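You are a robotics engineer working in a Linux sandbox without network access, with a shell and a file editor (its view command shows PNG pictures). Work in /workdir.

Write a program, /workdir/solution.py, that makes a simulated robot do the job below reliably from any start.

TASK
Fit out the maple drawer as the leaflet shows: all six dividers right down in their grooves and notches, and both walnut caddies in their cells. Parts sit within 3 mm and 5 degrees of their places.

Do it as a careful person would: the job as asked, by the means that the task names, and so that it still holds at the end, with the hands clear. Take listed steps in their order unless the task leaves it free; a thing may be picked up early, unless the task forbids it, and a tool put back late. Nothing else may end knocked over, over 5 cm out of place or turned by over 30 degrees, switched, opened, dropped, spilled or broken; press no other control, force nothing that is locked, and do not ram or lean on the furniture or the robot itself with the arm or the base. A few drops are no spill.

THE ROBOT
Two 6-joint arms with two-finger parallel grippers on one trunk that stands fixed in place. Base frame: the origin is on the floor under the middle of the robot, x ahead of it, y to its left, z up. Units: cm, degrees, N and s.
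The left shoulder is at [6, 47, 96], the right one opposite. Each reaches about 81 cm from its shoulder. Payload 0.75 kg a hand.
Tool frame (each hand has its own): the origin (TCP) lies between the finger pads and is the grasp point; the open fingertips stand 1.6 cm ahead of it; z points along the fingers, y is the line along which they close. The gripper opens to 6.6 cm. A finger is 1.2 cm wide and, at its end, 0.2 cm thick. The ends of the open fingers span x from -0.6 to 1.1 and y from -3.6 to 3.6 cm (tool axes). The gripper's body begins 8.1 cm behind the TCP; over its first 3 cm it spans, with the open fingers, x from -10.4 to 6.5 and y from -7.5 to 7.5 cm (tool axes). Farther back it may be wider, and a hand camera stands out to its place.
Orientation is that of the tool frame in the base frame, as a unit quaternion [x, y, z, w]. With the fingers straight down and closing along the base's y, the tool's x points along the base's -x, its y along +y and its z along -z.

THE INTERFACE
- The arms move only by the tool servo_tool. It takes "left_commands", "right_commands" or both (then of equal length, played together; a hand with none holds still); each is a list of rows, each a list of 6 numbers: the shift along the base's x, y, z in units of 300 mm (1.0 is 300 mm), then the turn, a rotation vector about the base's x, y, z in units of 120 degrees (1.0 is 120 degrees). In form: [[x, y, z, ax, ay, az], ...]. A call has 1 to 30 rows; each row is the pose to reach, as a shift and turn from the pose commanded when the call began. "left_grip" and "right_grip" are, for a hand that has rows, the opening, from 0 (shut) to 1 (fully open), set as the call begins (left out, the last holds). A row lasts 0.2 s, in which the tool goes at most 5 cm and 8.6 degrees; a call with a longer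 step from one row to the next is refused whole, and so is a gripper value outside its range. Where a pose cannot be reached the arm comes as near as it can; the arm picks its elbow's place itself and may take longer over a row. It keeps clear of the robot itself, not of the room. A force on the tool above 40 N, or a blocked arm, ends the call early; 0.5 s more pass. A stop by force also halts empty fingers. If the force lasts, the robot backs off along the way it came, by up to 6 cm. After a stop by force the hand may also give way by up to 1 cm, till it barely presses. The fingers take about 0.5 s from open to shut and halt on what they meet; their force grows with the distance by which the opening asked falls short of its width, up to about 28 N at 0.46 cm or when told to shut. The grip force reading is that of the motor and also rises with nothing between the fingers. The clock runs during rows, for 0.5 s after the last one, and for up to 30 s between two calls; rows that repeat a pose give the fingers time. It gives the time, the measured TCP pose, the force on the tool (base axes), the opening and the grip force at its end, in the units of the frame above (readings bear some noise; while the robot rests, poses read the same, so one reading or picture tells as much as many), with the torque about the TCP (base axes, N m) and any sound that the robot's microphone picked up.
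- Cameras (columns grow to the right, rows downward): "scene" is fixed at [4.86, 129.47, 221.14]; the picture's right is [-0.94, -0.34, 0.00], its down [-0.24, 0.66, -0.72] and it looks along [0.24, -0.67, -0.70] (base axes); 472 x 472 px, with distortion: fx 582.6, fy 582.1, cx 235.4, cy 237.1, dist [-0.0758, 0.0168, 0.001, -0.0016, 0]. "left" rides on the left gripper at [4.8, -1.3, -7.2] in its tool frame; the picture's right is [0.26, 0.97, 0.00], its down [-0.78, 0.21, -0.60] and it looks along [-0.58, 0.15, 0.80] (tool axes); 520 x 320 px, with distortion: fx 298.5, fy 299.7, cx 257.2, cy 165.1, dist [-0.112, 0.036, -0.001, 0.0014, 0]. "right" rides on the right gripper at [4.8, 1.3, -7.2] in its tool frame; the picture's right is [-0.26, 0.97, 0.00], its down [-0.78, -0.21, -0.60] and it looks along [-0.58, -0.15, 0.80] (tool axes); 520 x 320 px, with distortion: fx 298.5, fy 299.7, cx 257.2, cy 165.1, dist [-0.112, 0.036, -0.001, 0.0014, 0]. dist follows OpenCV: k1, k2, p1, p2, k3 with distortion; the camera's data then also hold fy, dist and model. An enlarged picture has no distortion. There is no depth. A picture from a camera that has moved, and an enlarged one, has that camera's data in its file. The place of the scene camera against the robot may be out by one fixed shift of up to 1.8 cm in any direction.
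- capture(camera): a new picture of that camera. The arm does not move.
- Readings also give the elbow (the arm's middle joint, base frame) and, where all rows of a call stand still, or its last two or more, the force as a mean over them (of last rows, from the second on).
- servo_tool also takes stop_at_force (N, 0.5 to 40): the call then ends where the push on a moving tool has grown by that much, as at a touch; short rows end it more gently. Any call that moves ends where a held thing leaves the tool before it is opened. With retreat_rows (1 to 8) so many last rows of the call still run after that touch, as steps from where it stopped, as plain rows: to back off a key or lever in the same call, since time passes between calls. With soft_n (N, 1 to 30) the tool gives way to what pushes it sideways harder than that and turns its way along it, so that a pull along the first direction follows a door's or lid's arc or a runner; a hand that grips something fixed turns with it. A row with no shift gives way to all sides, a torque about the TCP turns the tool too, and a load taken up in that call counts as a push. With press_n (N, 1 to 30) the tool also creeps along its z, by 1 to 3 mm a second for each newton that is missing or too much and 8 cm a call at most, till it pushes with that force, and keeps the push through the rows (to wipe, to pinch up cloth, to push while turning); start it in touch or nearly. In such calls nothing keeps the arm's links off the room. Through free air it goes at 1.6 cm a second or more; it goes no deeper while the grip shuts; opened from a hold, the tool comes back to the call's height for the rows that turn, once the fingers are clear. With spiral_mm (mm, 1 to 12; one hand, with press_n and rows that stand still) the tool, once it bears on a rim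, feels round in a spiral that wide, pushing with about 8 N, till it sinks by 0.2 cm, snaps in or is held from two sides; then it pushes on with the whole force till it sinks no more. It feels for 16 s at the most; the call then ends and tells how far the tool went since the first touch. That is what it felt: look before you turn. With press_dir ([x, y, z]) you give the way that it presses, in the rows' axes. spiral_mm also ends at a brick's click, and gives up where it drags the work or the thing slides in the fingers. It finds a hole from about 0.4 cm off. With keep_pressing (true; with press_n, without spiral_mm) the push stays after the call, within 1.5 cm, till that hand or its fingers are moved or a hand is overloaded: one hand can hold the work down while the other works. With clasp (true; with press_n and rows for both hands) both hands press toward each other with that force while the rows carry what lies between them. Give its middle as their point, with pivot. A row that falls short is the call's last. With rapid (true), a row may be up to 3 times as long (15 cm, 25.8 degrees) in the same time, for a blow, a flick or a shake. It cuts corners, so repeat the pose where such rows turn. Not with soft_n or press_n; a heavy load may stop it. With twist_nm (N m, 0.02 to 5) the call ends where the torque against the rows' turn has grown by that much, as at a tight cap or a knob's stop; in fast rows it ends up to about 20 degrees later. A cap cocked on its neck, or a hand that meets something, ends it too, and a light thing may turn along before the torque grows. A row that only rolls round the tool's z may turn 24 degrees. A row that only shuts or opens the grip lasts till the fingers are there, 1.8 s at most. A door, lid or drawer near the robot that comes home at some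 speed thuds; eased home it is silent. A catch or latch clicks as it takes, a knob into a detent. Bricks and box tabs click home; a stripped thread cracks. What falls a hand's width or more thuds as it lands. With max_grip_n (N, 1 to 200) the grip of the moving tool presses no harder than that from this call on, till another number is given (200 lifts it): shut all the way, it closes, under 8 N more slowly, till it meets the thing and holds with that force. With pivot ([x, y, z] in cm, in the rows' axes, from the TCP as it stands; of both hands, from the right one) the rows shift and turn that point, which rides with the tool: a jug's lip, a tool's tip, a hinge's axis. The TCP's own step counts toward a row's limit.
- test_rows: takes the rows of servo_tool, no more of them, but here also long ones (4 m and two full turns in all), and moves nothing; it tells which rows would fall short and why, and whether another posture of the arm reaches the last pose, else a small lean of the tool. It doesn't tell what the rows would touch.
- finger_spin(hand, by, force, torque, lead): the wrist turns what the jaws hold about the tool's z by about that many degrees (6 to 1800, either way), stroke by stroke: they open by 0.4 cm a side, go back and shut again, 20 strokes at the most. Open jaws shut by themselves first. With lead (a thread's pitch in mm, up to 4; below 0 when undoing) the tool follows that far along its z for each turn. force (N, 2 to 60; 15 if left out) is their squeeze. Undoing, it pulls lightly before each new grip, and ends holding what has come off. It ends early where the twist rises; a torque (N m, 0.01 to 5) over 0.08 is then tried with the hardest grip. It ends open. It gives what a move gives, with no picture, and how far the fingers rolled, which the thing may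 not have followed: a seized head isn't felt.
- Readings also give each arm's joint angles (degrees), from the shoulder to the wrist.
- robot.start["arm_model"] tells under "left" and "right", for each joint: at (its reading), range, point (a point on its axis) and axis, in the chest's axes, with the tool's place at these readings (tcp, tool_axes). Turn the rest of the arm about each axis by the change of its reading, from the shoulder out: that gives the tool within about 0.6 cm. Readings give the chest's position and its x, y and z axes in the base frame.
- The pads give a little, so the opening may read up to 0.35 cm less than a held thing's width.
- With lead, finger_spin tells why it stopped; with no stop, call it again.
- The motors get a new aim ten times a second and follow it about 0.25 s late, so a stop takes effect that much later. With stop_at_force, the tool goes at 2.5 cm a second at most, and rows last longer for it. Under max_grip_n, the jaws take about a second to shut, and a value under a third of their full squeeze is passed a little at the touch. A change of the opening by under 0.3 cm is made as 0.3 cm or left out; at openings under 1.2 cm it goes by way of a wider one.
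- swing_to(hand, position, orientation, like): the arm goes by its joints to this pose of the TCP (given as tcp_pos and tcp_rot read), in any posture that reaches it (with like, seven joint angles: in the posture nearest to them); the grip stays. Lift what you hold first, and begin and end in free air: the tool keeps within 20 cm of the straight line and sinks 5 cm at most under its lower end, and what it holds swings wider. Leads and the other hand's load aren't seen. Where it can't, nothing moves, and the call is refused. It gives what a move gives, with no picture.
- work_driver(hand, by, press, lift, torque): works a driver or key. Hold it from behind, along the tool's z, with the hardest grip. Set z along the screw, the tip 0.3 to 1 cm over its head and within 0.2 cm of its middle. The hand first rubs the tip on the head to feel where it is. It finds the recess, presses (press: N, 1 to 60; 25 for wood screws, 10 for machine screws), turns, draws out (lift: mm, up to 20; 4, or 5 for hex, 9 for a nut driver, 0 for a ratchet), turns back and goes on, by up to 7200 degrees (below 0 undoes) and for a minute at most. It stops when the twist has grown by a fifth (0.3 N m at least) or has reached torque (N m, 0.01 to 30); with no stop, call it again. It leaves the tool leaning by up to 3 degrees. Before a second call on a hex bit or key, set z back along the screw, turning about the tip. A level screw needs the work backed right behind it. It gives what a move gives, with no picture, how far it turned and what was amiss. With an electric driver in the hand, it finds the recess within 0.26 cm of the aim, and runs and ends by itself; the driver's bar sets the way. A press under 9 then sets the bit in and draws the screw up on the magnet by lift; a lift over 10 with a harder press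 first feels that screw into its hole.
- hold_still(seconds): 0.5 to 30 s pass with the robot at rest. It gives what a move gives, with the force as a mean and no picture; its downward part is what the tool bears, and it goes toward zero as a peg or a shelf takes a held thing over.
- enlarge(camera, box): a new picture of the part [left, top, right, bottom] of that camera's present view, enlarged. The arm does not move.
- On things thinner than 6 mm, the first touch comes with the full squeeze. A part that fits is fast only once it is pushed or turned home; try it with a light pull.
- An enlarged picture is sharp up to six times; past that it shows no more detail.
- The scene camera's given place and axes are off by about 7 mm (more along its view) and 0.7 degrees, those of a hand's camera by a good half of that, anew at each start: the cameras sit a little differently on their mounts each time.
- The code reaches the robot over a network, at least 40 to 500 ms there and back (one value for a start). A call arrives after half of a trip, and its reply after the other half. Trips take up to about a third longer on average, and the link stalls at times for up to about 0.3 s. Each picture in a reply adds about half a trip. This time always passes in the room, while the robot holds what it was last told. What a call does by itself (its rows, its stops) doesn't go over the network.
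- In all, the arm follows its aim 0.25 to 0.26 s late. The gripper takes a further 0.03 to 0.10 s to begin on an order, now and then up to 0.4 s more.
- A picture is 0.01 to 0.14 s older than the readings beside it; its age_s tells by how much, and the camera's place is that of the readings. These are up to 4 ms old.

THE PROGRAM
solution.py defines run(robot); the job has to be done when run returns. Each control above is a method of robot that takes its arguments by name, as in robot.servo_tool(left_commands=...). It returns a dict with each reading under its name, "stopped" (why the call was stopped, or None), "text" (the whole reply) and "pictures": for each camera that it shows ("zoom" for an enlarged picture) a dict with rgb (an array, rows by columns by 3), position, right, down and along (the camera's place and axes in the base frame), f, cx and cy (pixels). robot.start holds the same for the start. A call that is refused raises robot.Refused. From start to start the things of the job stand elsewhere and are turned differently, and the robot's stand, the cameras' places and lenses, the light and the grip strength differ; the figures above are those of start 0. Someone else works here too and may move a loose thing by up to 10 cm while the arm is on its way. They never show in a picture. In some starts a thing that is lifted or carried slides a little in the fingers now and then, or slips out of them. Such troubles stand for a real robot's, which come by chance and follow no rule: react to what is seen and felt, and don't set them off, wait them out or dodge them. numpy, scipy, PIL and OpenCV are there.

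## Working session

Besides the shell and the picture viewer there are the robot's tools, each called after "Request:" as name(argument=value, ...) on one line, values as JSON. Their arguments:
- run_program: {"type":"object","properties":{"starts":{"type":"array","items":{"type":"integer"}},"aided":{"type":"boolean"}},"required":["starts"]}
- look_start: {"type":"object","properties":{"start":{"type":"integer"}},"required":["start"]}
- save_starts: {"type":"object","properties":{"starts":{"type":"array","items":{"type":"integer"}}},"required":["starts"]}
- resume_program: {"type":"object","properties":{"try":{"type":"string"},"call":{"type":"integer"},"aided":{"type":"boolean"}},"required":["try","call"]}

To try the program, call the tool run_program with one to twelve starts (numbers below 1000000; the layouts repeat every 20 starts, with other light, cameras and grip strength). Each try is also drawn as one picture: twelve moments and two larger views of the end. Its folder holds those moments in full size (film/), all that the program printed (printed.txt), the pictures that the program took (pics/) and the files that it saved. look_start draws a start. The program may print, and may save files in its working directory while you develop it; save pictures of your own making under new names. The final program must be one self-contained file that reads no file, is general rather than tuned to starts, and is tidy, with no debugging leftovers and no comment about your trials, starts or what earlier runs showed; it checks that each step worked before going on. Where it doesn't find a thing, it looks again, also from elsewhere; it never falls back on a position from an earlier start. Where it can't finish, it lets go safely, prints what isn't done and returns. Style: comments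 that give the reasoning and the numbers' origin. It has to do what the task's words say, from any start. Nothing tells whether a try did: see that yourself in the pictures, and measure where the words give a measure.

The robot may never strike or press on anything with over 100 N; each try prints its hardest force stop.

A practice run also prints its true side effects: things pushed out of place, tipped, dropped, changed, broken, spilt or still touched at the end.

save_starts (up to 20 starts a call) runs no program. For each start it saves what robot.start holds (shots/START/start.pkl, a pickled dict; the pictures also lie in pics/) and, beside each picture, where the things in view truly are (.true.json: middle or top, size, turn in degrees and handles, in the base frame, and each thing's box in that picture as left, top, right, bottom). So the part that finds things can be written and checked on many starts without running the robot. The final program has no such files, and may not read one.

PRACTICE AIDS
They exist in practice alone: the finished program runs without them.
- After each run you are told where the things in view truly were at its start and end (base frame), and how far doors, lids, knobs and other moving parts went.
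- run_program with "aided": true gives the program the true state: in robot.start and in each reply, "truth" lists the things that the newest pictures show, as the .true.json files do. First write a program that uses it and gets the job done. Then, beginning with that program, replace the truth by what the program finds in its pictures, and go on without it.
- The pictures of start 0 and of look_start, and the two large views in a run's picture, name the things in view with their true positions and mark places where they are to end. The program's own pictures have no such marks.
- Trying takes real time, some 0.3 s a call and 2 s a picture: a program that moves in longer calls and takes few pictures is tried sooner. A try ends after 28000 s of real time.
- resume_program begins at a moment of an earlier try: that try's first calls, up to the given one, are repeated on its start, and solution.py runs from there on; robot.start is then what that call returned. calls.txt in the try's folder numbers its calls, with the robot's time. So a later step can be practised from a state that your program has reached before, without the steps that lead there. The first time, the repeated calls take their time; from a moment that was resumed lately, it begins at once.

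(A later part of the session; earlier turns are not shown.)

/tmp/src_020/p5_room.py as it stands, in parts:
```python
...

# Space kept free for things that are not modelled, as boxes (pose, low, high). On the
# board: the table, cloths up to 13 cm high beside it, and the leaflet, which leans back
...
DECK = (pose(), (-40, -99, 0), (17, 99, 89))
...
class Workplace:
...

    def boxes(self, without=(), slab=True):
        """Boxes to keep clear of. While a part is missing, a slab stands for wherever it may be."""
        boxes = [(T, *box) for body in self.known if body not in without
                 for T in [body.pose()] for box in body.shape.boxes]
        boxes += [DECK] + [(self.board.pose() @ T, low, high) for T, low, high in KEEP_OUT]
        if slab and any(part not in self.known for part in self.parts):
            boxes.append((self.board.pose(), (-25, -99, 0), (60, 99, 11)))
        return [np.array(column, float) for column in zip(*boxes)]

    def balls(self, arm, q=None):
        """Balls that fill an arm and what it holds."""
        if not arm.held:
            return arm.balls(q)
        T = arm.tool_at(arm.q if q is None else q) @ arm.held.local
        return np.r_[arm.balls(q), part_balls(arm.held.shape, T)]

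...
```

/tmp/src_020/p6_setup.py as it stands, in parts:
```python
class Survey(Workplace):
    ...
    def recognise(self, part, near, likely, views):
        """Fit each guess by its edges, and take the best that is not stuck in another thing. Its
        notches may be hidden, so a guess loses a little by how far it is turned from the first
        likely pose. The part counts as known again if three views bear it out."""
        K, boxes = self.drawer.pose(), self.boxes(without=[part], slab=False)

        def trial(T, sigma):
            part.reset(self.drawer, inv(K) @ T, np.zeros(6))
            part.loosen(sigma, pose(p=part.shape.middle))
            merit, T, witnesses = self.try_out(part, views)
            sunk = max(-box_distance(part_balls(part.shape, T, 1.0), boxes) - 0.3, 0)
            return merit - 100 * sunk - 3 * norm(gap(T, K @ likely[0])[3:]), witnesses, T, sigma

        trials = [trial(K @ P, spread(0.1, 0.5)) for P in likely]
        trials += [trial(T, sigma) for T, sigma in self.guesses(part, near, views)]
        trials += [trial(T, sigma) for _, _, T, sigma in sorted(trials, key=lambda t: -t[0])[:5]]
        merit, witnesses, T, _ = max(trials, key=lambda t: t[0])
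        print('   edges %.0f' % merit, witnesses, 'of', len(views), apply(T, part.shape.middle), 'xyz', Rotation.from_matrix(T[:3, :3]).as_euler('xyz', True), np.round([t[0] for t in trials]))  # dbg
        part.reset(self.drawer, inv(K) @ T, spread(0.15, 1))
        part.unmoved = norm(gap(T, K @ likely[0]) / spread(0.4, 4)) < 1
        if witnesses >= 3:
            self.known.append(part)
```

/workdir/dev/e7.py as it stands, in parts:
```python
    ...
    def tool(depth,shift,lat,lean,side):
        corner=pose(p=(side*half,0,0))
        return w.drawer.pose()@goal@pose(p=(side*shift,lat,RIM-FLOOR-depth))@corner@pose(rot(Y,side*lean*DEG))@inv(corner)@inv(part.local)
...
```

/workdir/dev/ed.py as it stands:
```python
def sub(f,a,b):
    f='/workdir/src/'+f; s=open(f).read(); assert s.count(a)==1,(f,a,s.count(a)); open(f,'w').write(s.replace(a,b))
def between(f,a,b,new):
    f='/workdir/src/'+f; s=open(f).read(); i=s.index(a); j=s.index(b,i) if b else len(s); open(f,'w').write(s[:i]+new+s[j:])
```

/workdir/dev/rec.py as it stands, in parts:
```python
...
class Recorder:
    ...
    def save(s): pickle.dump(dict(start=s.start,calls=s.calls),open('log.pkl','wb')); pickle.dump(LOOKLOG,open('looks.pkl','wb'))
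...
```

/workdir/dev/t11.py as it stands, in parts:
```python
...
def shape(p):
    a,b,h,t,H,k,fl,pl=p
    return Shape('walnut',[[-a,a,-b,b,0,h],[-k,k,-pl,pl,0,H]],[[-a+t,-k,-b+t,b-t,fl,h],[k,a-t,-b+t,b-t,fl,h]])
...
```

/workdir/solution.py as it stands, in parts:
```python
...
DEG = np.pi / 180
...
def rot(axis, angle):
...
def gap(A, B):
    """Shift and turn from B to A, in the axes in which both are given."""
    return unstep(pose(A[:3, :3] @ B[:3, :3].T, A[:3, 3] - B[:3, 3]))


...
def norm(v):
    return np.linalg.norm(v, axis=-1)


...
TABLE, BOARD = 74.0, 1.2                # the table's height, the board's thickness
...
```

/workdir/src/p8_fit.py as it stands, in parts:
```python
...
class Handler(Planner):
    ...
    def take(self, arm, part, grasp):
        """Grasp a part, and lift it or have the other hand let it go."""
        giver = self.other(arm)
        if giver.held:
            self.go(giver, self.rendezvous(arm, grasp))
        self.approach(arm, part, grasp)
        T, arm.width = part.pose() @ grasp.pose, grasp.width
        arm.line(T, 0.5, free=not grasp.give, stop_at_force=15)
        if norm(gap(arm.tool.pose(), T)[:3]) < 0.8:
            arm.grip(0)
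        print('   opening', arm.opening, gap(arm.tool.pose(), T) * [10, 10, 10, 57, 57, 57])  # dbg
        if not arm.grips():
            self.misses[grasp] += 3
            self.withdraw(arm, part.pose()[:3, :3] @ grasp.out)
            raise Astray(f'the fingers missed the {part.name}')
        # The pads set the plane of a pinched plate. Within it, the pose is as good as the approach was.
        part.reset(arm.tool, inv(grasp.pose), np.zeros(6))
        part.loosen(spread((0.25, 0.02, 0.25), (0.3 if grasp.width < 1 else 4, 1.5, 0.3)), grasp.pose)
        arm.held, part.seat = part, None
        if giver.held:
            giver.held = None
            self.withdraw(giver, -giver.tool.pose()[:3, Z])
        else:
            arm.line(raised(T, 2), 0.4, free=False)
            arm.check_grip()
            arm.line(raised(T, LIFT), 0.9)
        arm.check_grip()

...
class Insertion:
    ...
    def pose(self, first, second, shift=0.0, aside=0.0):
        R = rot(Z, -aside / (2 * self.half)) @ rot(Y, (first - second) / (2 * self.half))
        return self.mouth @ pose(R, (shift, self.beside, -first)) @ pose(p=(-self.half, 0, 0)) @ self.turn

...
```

```bash
cd /workdir; python3 - <<'E'
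from PIL import Image
ims=[Image.open(f'shots/{s}/pics/000_scene.png').convert('RGB') for s in (0,1,2,4,6,11)]
W=Image.new('RGB',(472*3,472*2))
for i,im in enumerate(ims): W.paste(im,(472*(i%3),472*(i//3)))
W.save('/tmp/m.png')
E
cat dev/e8.py; cat dev/rec.py | head -80
```

```text
# practice drops: the fingers are opened part-way along a carry, to have fallen parts to work on
import random
_bring=Handler.bring
DEV['cap']=1700
def bring(self,arm,above,place):
    part=arm.held
    if 'rng' not in DEV:
        S=self.robot.start['pictures']['scene']; R=DEV['rng']=random.Random(int(1000*abs(S['position'][0]))+int(S['f']*100)); DEV['dropped']=set(); DEV['which']=R.sample(range(8),NDROP)
    R=DEV['rng']
    if part not in DEV['dropped'] and self.parts.index(part) in DEV['which']:
        DEV['dropped'].add(part); goal=arm.angles_for(self.carry_to(arm,above)); route=self.route(arm,goal)
        if route:
            pts=np.concatenate([np.linspace(a,b,30) for a,b in zip([arm.q]+route,route)]); share=R.choice([0,R.random(),R.random(),R.random(),R.random()])
            k=int(share*(len(pts)-1)); print('While practising: drop of',part.name,'at',round(share,2),'call',len(self.robot.calls))
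            if k>2: arm.travel([route[j] for j in range(k//30)]+[pts[k]])
            nxt=pts[min(k+6,len(pts)-1)] if k>2 else arm.q
            aims=np.linspace(arm.aim,nxt+arm.lag(nxt,0),6)[1:]; arm.goal=nxt
            arm.send(aims,**{f'{arm.name}_grip':R.choice([0.2,0.3,0.5])}); arm.grip(0); arm.check_grip()
    return _bring(self,arm,above,place)
Handler.bring=bring
NDROP=4
# ---- development only
import pickle, os, time
class Recorder:
    def __init__(s,robot):
        s._r=robot; s.Refused=robot.Refused; s.start=robot.start; s.calls=[]
    def __getattr__(s,name):
        f=getattr(s._r,name)
        def call(**kw):
            r=f(**kw); s.calls.append((name,kw,r)); return r
        return call
    def save(s): pickle.dump(dict(start=s.start,calls=s.calls),open('log.pkl','wb')); pickle.dump(LOOKLOG,open('looks.pkl','wb'))
np.set_printoptions(precision=2,suppress=True,linewidth=200)
def draw(view,sc=2):
    im=np.clip(view.rgb,0,255).astype(np.uint8); im[view.hidden]=im[view.hidden]//2+np.array([0,0,70],np.uint8)
    im=cv2.resize(im,None,fx=sc,fy=sc,interpolation=cv2.INTER_CUBIC)
    return im
def overlay(w,view,sc=2):
    im=draw(view,sc); e=Edges(view,w.known,w.known[1:],5)
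    for p in e.pixel: cv2.circle(im,tuple(np.round((p+.5)*sc-.5).astype(int)),1,(0,255,0),-1)
    return im
_examine=Workplace.examine
LOOKLOG=[]
DEV=dict(n=0,save=True,dir='.')
def examine(self,view,subject=None,**kw):
    t=time.process_time(); b=self.blur(view,self.drawer); before=[k.pose() for k in self.known]; view.refresh(); T0=view.T.copy()
    votes=_examine(self,view,subject,**kw); good=[k for k,v in votes.items() if v>0]; DEV['n']+=1; held=[a.held for a in self.arms if a.held]
    LOOKLOG.append(dict(n=DEV['n'],call=len(getattr(self.robot,'calls',[])),hidden=np.packbits(view.hidden),size=view.hidden.shape,f=view.f,centre=view.centre,T=view.T.copy(),T0=T0,before=before,
        names=[k.name for k in self.known],poses=[k.pose() for k in self.known],seen=[k in good for k in self.known],held=[k in held for k in self.known],subject=[k is subject for k in self.known],
        cam='scene' if view.frame is self.scene else 'own' if any(a.held and a.hand is view.frame for a in self.arms) else 'hand'))
    cam='scene' if view.frame is self.scene else ([a.name for a in self.arms if a.hand is view.frame]+['pinned'])[0]
    print(f"  look {DEV['n']} call {len(getattr(self.robot,'calls',[]))} {cam} f{view.f:.0f} blur {b:.0f}",' '.join(f"{k.name[:3]}{'' if k in good else '!'}:{a:.2f}/{n}" for k,(a,n) in view.found.items() if n),f'{time.process_time()-t:.1f}s')
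    if DEV['save']: cv2.imwrite(f"{DEV['dir']}/v{DEV['n']:03d}.jpg",overlay(self,view)[...,::-1])
    return votes
Workplace.examine=examine
def truth_of(robot,name,near):
    tr=[c[2]['truth'] for c in robot.calls[-6:] if c[2].get('truth')]
    key={'two-notch divider':'two-notch'}.get(name,name)
    ts=[t for t in (tr[-1] if tr else []) if key in t['name']]
    if not ts: return ''
    t=min(ts,key=lambda t:norm(np.array(t['centre'])-near)); return f"{t['centre']} {t['yaw']} {t['tilt']} {t['foot_top_z']}"
def note(self,arm,target,before,after):
    f=lambda e:'s%5.1f y%5.1f%5.1f d%5.1f%5.1f'%(10*e[0],*10*e[1],*10*e[2]); G=inv(arm.held.local)
    print('@  %5.1f%5.1f%5.1f%5.1f |'%tuple(10*np.array(target)),f(before),'->',f(after) if after else '',f'lean {np.arctan2(G[0,2],-G[2,2])/DEG:.1f}',G[[0,2],3],truth_of(self.robot,arm.held.name,arm.held.pose()[:3,3]) if after else '')
Fitter.note=note
class Saver(pickle.Pickler):
    def persistent_id(s,o):
        if isinstance(o,Recorder): return 'robot'
        if isinstance(o,type) and globals().get(o.__name__) is o: return 'class:'+o.__name__
        if isinstance(o,Shape): return 'shape:'+[k for k,v in SHAPES.items() if v is o][0]
def checkpoint(w,tag):
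    Saver(open(f'state_{tag}.pkl','wb')).dump((w,len(w.robot.calls)+DEV.get('base',0),{k:v for k,v in w.robot.start.items()})); print('checkpoint',tag,'at call',len(w.robot.calls)+DEV.get('base',0))
def restore(path,robot):
    class L(pickle.Unpickler):
        def persistent_load(s,k): return robot if k=='robot' else globals()[k[6:]] if k.startswith('class:') else SHAPES[k[6:]]
    w,n,start=L(open(path,'rb')).load(); DEV['base']=n; now=robot.start; robot.start=start
    return w,now
class End(BaseException): pass
class Replay:
    Refused=RuntimeError
    def __init__(s,path): L=pickle.load(open(path,'rb')); s.start=L['start']; s.log=L['calls']; s.n=0
    def __getattr__(s,name):
        def call(**kw):
            if s.n>=len(s.log): raise End
            n,k,r=s.log[s.n]; s.n+=1
            assert n==name and k.keys()==kw.keys(),(s.n,n,name,k.keys(),kw.keys())
            return r
        return call
def note2(self,arm,target,miss):
    G=inv(arm.held.local)
    print('@@ h %5.1f miss'%(10*target[2,3]-6),(10*miss).round(1),f'lean {np.arctan2(G[0,2],-G[2,2])/DEG:.1f}',G[[0,2],3],truth_of(self.robot,arm.held.name,arm.held.pose()[:3,3]))
Fitter.note2=note2
_line=Arm.line
LAGLOG=[]
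def line(self,B,pace=0.3,free=True,**o):
    q0=self.q.copy(); lags=self.lags.copy(); r=_line(self,B,pace,free,**o)
    if r and free: LAGLOG.append((self.name,q0,self.goal.copy(),self.q.copy(),lags,self.held is not None,pace)); pickle.dump(LAGLOG,open('lag.pkl','wb'))
    return r
Arm.line=line
```

View /tmp/m.png

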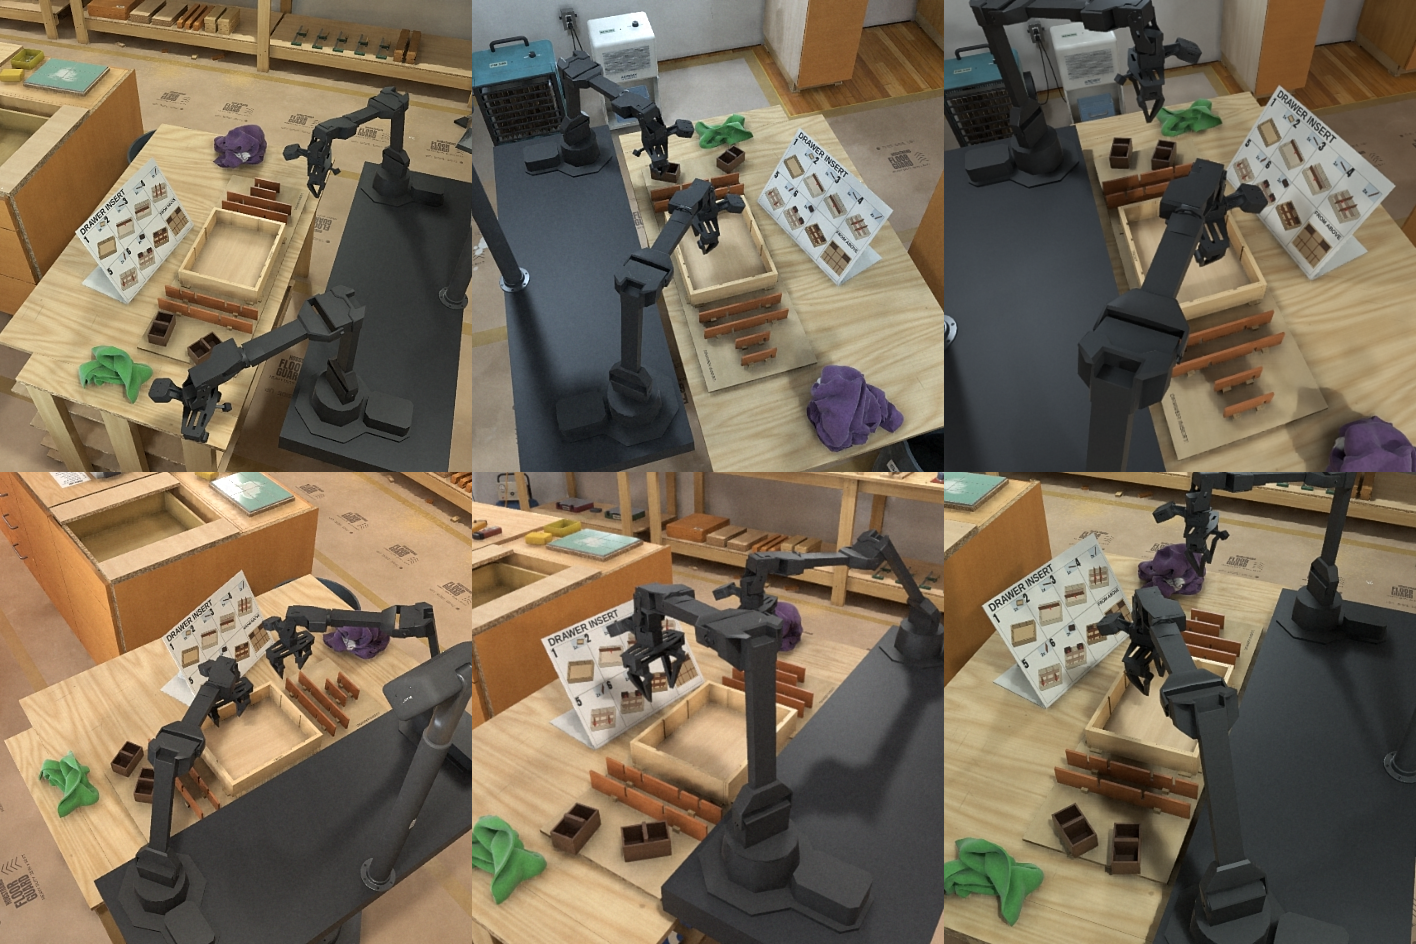

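```bash
cd /workdir/dev; python3 - <<'E'
from ed import *
between('p5_room.py','# Space kept free','DECK =','''# Things that are not modelled, as boxes (pose, low, high). In the board's axes: the table, and
# space kept free for cloths up to 13 cm high beside the board and for the leaflet, which leans
# back behind it. On the robot's base: its own deck.
TABLE_TOP = (pose(), (-25, -99, -9), (60, 99, -BOARD))
KEEP_OUT = [(pose(), (-25, -99, 0), (60, -47, 13)), (pose(), (-25, 51, 0), (60, 99, 8)),
            (pose(rot(Y, 31 * DEG), (18.5, 0, -BOARD)), (0, -32, 0), (30, 32, 36))]
''')
between('p5_room.py','    def boxes(self','    def balls(self','''    def boxes(self, without=(), keep_out=True):
        """Boxes that fill the table and what is known on it, and if asked the space to keep out
        of. While a part is missing, that includes a slab for wherever it may be."""
        boxes = [(T, *box) for body in self.known if body not in without
                 for T in [body.pose()] for box in body.shape.boxes]
        boxes += [(self.board.pose() @ T, low, high) for T, low, high in [TABLE_TOP] + keep_out * KEEP_OUT]
        boxes += keep_out * [DECK]
        if keep_out and any(part not in self.known for part in self.parts):
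            boxes.append((self.board.pose(), (-25, -99, 0), (60, 99, 11)))
        return [np.array(column, float) for column in zip(*boxes)]

''')
sub('p6_setup.py','slab=False','keep_out=False')
sub('p8_fit.py','if norm(gap(arm.tool.pose(), T)[:3]) < 0.8:','if norm(gap(arm.tool.pose(), T)[:3]) < 0.8 + grasp.give:')
E
grep -n "slab" ../src/*.py; ./build.sh; cd ..; wc solution.py; grep -n "dbg\|note\|checkpoint\|\.score" solution.py; awk 'length>120' solution.py | wc -l; python3 -m pyflakes solution.py 2>&1 | head; cat src/p3_vision.py
```

```text
../src/p5_room.py:64:        of. While a part is missing, that includes a slab for wherever it may be."""
 1904 12403 96549 solution.py
444:        """Drop the edges between flush faces, and note where the cherry begins (+1) or ends (-1)."""
5
python3.13: No module named pyflakes
# ---------------------------------------------------------------- pictures

SHADE = 0.12    # wood grows redder in the shade: log red/green by this much of log brightness


def grown(mask, pixels):
    return cv2.dilate(mask.astype(np.uint8), np.ones((2 * pixels + 1,) * 2, np.uint8)) > 0


class View:
    """A pinhole camera that rides on a frame, with the pixels that the robot hides."""

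    def __init__(self, frame, mount, f, centre, size):
        self.frame, self.mount, self.f, self.centre = frame, mount, f, np.array(centre)
        self.size = np.array(size)
        self.hidden = np.zeros(size[::-1], bool)
        self.refresh()

    def refresh(self):
        self.T = self.frame.pose() @ self.mount

    def pin(self, frame):
        """Tie the view to a frame that stays, as its camera moves on."""
        self.frame, self.mount = frame, inv(frame.pose()) @ self.T
        return self

    def project(self, points):
        C = apply(inv(self.T), points)
        return C[..., :2] / np.maximum(C[..., 2:], 0.1) * self.f + self.centre, C[..., 2]

    def pixel_size(self, point):
        return norm(point - self.T[:3, 3]) / self.f

    def rays(self, pixels):
        return np.c_[(pixels - self.centre) / self.f, np.ones(len(pixels))] @ self.T[:3, :3].T

    def outline(self, points):
        """The pixels that the hull of these points covers."""
        mask = np.zeros(self.hidden.shape, np.uint8)
        cv2.fillConvexPoly(mask, cv2.convexHull(self.project(points)[0].round().astype(np.int32)), 1)
        return mask > 0

    def discs(self, balls, extra=0.0):
        """The pixels that balls [x, y, z, radius] cover."""
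        mask = np.zeros(self.hidden.shape, np.uint8)
        for pixel, depth, radius in zip(*self.project(balls[:, :3]), balls[:, 3] + extra):
            if depth > radius:
                cv2.circle(mask, tuple(map(int, pixel)), int(1.15 * self.f * radius / depth), 1, -1)
        return mask > 0

    def develop(self, rgb):
        """Take a picture in and sort its pixels by colour. The light differs, so colours
        are taken against the pale wood that fills most of any picture of the table."""
        self.rgb = cv2.GaussianBlur(rgb.astype(np.float32), (0, 0), 0.7)
        log = np.log(self.rgb + 4)
        light, red, yellow = log.mean(2), log[..., 0] - log[..., 1], log[..., 1] - log[..., 2]
        wood = (light >= np.percentile(light, 55)) & (abs(yellow - 0.3) < 0.2) & (abs(red - 0.13) < 0.15)
        wood |= not wood.any()
        light, red, yellow = (a - np.median(a[wood]) for a in (light, red, yellow))
        tint = red + SHADE * light
        self.colours = {'cherry': np.clip((tint - 0.11) / 0.1, 0, 1) * (yellow > -0.15),
                        'walnut': np.clip(np.min([-0.45 - light, 4 * (red - yellow - 0.04), 5 * (0.15 - tint),
                                                  4 * (red + 0.08), 4 * (yellow + 0.32)], 0) / 0.25, 0, 1)}
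        self.colours['walnut'][light < -1.9] = 1        # the inside of a caddy shows no colour
        grey = (light < -0.45) & (red < 0.03) & (yellow < -0.06) | (light < 0) & (red < -0.1) & (yellow < -0.2)
        self.grey = cv2.morphologyEx(grey.astype(np.uint8), cv2.MORPH_OPEN, np.ones((3, 3), np.uint8)) > 0


def cast(bodies, origin, rays):
    """For each ray the distance (in lengths of the ray), body and normal that it first meets."""
    every = np.arange(len(rays))
    far, which, normal = np.full(len(rays), 1e3), np.full(len(rays), -1), np.zeros((len(rays), 3))
    for k, body in enumerate(bodies):
        T = body.pose()
        local = rays @ T[:3, :3] + 1e-9
        t = (body.shape.boxes[:, :, None] - apply(inv(T), origin)) / local
        entry = t.min(1)
        near = entry.max(2)
        near[(near > t.max(1).min(2)) | (near < 0)] = np.inf
        box = near.argmin(0)
        hit = near[box, every] < far
        axis = entry[box, every].argmax(1)
        far[hit], which[hit] = near[box, every][hit], k
        normal[hit] = (T[:3, :3].T[axis] * -np.sign(local[every, axis])[:, None])[hit]
    return far, which, normal


class Edges:
    """Points on the edges of the wanted bodies that a view should show, some pixels apart."""

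    def __init__(self, view, bodies, wanted, spacing=6):
        view.refresh()
        found = [self._points(view, body, spacing) for body in wanted]
        self.owner = np.repeat(np.arange(len(wanted)), [len(f[0]) for f in found])
        self.pixel, self.depth, self.across, self.slope, self.edge = map(np.concatenate, zip(*found))
        self.edge = self.edge * len(wanted) + self.owner
        self._keep(cast(bodies, view.T[:3, 3], view.rays(self.pixel))[0] > self.depth - 0.06)

    def _keep(self, which):
        for name, values in vars(self).items():
            setattr(self, name, values[which])

    @staticmethod
    def _points(view, body, spacing):
        T, shape = body.pose(), body.shape
        pixel, depth = view.project(apply(T, shape.points))
        inside = (depth > 1.5) & (pixel > 3).all(1) & (pixel < view.size - 4).all(1)
        advance = np.minimum(norm(np.diff(pixel, axis=0, prepend=pixel[:1])), spacing)
        advance[np.diff(shape.edge, prepend=-1) != 0] = spacing
        keep = np.flatnonzero(inside & (np.diff(np.cumsum(advance) // spacing, prepend=-1) > 0))
        keep = keep[~view.hidden[tuple(pixel[keep].round().astype(int).T[::-1])]]
        points, pixel, depth = shape.points[keep], pixel[keep], depth[keep]
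        along = unit(view.project(apply(T, points + 0.01 * shape.along[keep]))[0] - pixel)
        across = along[:, ::-1] * [-1, 1]
        # Pixels that the edge moves across itself for each component of a step of the body.
        inward = -(across * (pixel - view.centre)).sum(1) / view.f
        push = np.c_[across, inward] * (view.f / depth)[:, None] @ view.T[:3, :3].T @ T[:3, :3]
        return pixel, depth, across, np.c_[push, np.cross(points, push)], shape.edge[keep]

    def expect(self, view, bodies):
        """Drop the edges between flush faces, and note where the cherry begins (+1) or ends (-1)."""
        cherry = np.array([body.shape.wood == 'cherry' for body in bodies] + [False]) * 1
        sides = []
        for sign in (-1, 1):
            rays = view.rays(self.pixel + 1.3 * sign * self.across)
            far, which, normal = cast(bodies, view.T[:3, 3], rays)
            sides.append((which, normal, rays * far[:, None]))
        (which0, normal0, hit0), (which1, normal1, hit1) = sides
        self.redder = cherry[which1] - cherry[which0]
        self._keep((which0 != which1) | ((normal0 * normal1).sum(1) < 0.9) | (abs(((hit1 - hit0) * normal0).sum(1)) > 0.1))

    def measure(self, view, reach):
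        """Offsets and strengths (0 to 1) of the three best steps in the picture across each edge.
        Shadows decide which side is brighter, so a step may go either way. Only the tint is
        sure: it rises by about 0.2 into the cherry. In the dark, an edge counts for less."""
        offsets = np.arange(-reach - 2, reach + 2.1, 0.5)
        along = self.across[:, None, None, ::-1] * [1, -1] * np.array([[-2], [0], [2]])
        grid = self.pixel[:, None, None] + self.across[:, None, None] * offsets[:, None, None] + along
        u, v = grid.reshape(len(grid), -1, 2).astype(np.float32).transpose(2, 0, 1)
        colour = cv2.remap(view.rgb, u, v, cv2.INTER_CUBIC, borderMode=cv2.BORDER_REPLICATE)
        colour = colour.reshape(len(grid), -1, 3, 3).mean(2)
        hidden = cv2.remap(view.hidden.astype(np.uint8), u, v, cv2.INTER_NEAREST, borderValue=1)
        hidden = hidden.reshape(len(grid), -1, 3).any(2)[:, 2:-2]
        self.count = np.minimum(colour.mean((1, 2)) / 60, 1)
        rise = colour[:, 2:] - colour[:, :-2]
        ratio = rise / (cv2.blur(colour, (13, 1))[:, 1:-1] + 20)
        light, red = ratio.mean(2), ratio[..., 0] - ratio[..., 1]
        tint = 4.5 * cv2.blur(red + SHADE * light, (9, 1))[:, 1:-1]       # its change over 4.5 px
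        suits = np.where(self.redder[:, None], np.clip(self.redder[:, None] * tint / 0.12, 0.1, 1), 1)
        score = (light ** 2 + (2 * red) ** 2) / 0.14 ** 2       # 1 for an edge of average contrast
        peak = score[:, 1:-1]
        peak = peak * suits * ((peak > score[:, :-2]) & (peak >= score[:, 2:]) & ~hidden)
        i, j = np.arange(len(grid))[:, None], np.argsort(-peak, 1)[:, :3]
        a, b, c = (norm(rise)[i, j + k] for k in range(3))
        fine = np.clip(0.25 * (a - c) / np.minimum(a - 2 * b + c, -1e-6), -0.75, 0.75)
        return offsets[j + 2] + fine, np.minimum(peak, suits)[i, j]

    def precision(self, view):
        """Weight of each point: 0.5 px of noise of its own, and an error that it shares
        with its whole edge, 0.25 px from blur and 0.15 mm from the model."""
        _, edge, count = np.unique(self.edge, return_inverse=True, return_counts=True)
        return 1 / (0.5 ** 2 + count[edge] / 2 * (0.25 ** 2 + (0.015 * view.f / self.depth) ** 2))


def fit_edges(belief, views, bodies, wanted):
    """Put the correction on trial that lays the model's edges on those in the pictures. Gives
    its information, and the numbers of edge points found and expected, by view and body."""
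    for reach in (10, 5, 2.5):
        terms = []
        for v, view in enumerate(views):
            edges = Edges(view, bodies, wanted)
            edges.expect(view, bodies)
            if len(edges.owner) >= 10:
                J = np.zeros((len(edges.owner), len(belief.x)))
                for k, body in enumerate(wanted):
                    J[edges.owner == k] = edges.slope[edges.owner == k] @ body.motion_against(view.frame)
                terms.append((J, *edges.measure(view, reach), edges.precision(view), edges.count,
                              v * len(wanted) + edges.owner))
        if not terms:
            return np.zeros_like(belief.P), *np.zeros((2, len(views), len(wanted)))
        J, offsets, strengths, precision, count, owner = map(np.concatenate, zip(*terms))
        window = np.minimum(reach, 2 + 3 * np.sqrt(abs((J @ belief.P * J).sum(1))))
        offsets = offsets + (J @ belief.x)[:, None]
        for narrowing in 0.75 ** np.arange(7):
            width = np.maximum(0.9, 0.75 * window * narrowing)
            miss = (offsets - (J @ belief.x)[:, None]) / width[:, None]
            weights = strengths * np.exp(-0.5 * miss ** 2)
            weights /= weights.sum(1, keepdims=True) + 0.15      # the rest: no edge is the right one
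            trust = J.T * (precision * (0.9 / width))
            H = trust * weights.sum(1) @ J
            belief.x = belief.solve(H, trust @ (weights * offsets).sum(1))
    return H, *(np.bincount(owner, w, len(views) * len(wanted)).reshape(len(views), -1)
                for w in (count * weights.sum(1), count))


BOX_EDGES = np.array([(i, i | bit) for i in range(8) for bit in (1, 2, 4) if not i & bit])


def covered(view, sums, corners):
    """Sum of a map over the outline of each of many boxes; sums runs along the map's rows."""
    pixel = view.project(corners)[0].astype(np.float32)
    top, bottom = (np.clip(a, 0, view.size[1] - 1) for a in (pixel[..., 1].min(1), pixel[..., 1].max(1)))
    rows = top[:, None] + np.outer(bottom - top, np.arange(0.5, 20, dtype=np.float32) / 20)
    a, b = pixel[:, None, BOX_EDGES[:, 0]], pixel[:, None, BOX_EDGES[:, 1]]
    t = (rows[..., None] - a[..., 1]) / (b[..., 1] - a[..., 1] + 1e-4)
    column, crosses = a[..., 0] + t * (b[..., 0] - a[..., 0]), (t >= 0) & (t <= 1)
    left, right = np.where(crosses, column, 1e4).min(2), np.where(crosses, column, -1).max(2)
    left, right = (np.clip(c + 0.5, 0, view.size[0]).astype(int) for c in (np.minimum(left, right), right))
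    rows = rows.round().astype(int)
    return (sums[rows, right] - sums[rows, left]).mean(1) * (bottom - top)


def search(looks, T, boxes, doubt, tries, rng):
    """The pose round T, drawn from the covariance doubt, that lays the boxes riding on it on most
    evidence in the looks (view, evidence). The best draws are varied less and less."""
    looks = [(view, np.pad(np.cumsum(evidence, 1), ((0, 0), (1, 0))) * view.pixel_size(T[:3, 3]) ** 2)
             for view, evidence in looks]
    values, vectors = np.linalg.eigh(doubt)
    root = vectors * np.sqrt(abs(values))
    draws = np.r_[np.zeros((1, 6)), 1.3 * rng.normal(size=(tries, 6))]
    for width in (0.5, 0.3, 0.2, 0.12, 0.07, 0.04, 0.02, 0):
        draws = draws.clip(-3.2, 3.2)
        steps = draws @ root.T
        R = Rotation.from_euler('xyz', steps[:, 3:]).as_matrix()
        score = sum(covered(view, sums, apply(T, corners @ R.transpose(0, 2, 1) + steps[:, None, :3]))
                    for corners in boxes for view, sums in looks)
        best = np.argsort(0.002 * abs(score.max()) * (draws ** 2).sum(1) - score)[:25]
        draws = np.r_[draws[best], np.repeat(draws[best], 16, 0) + width * rng.normal(size=(400, 6))]
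    search.score = score[best[0]]  # dbg
    return T @ pose(R[best[0]], steps[best[0], :3])
```

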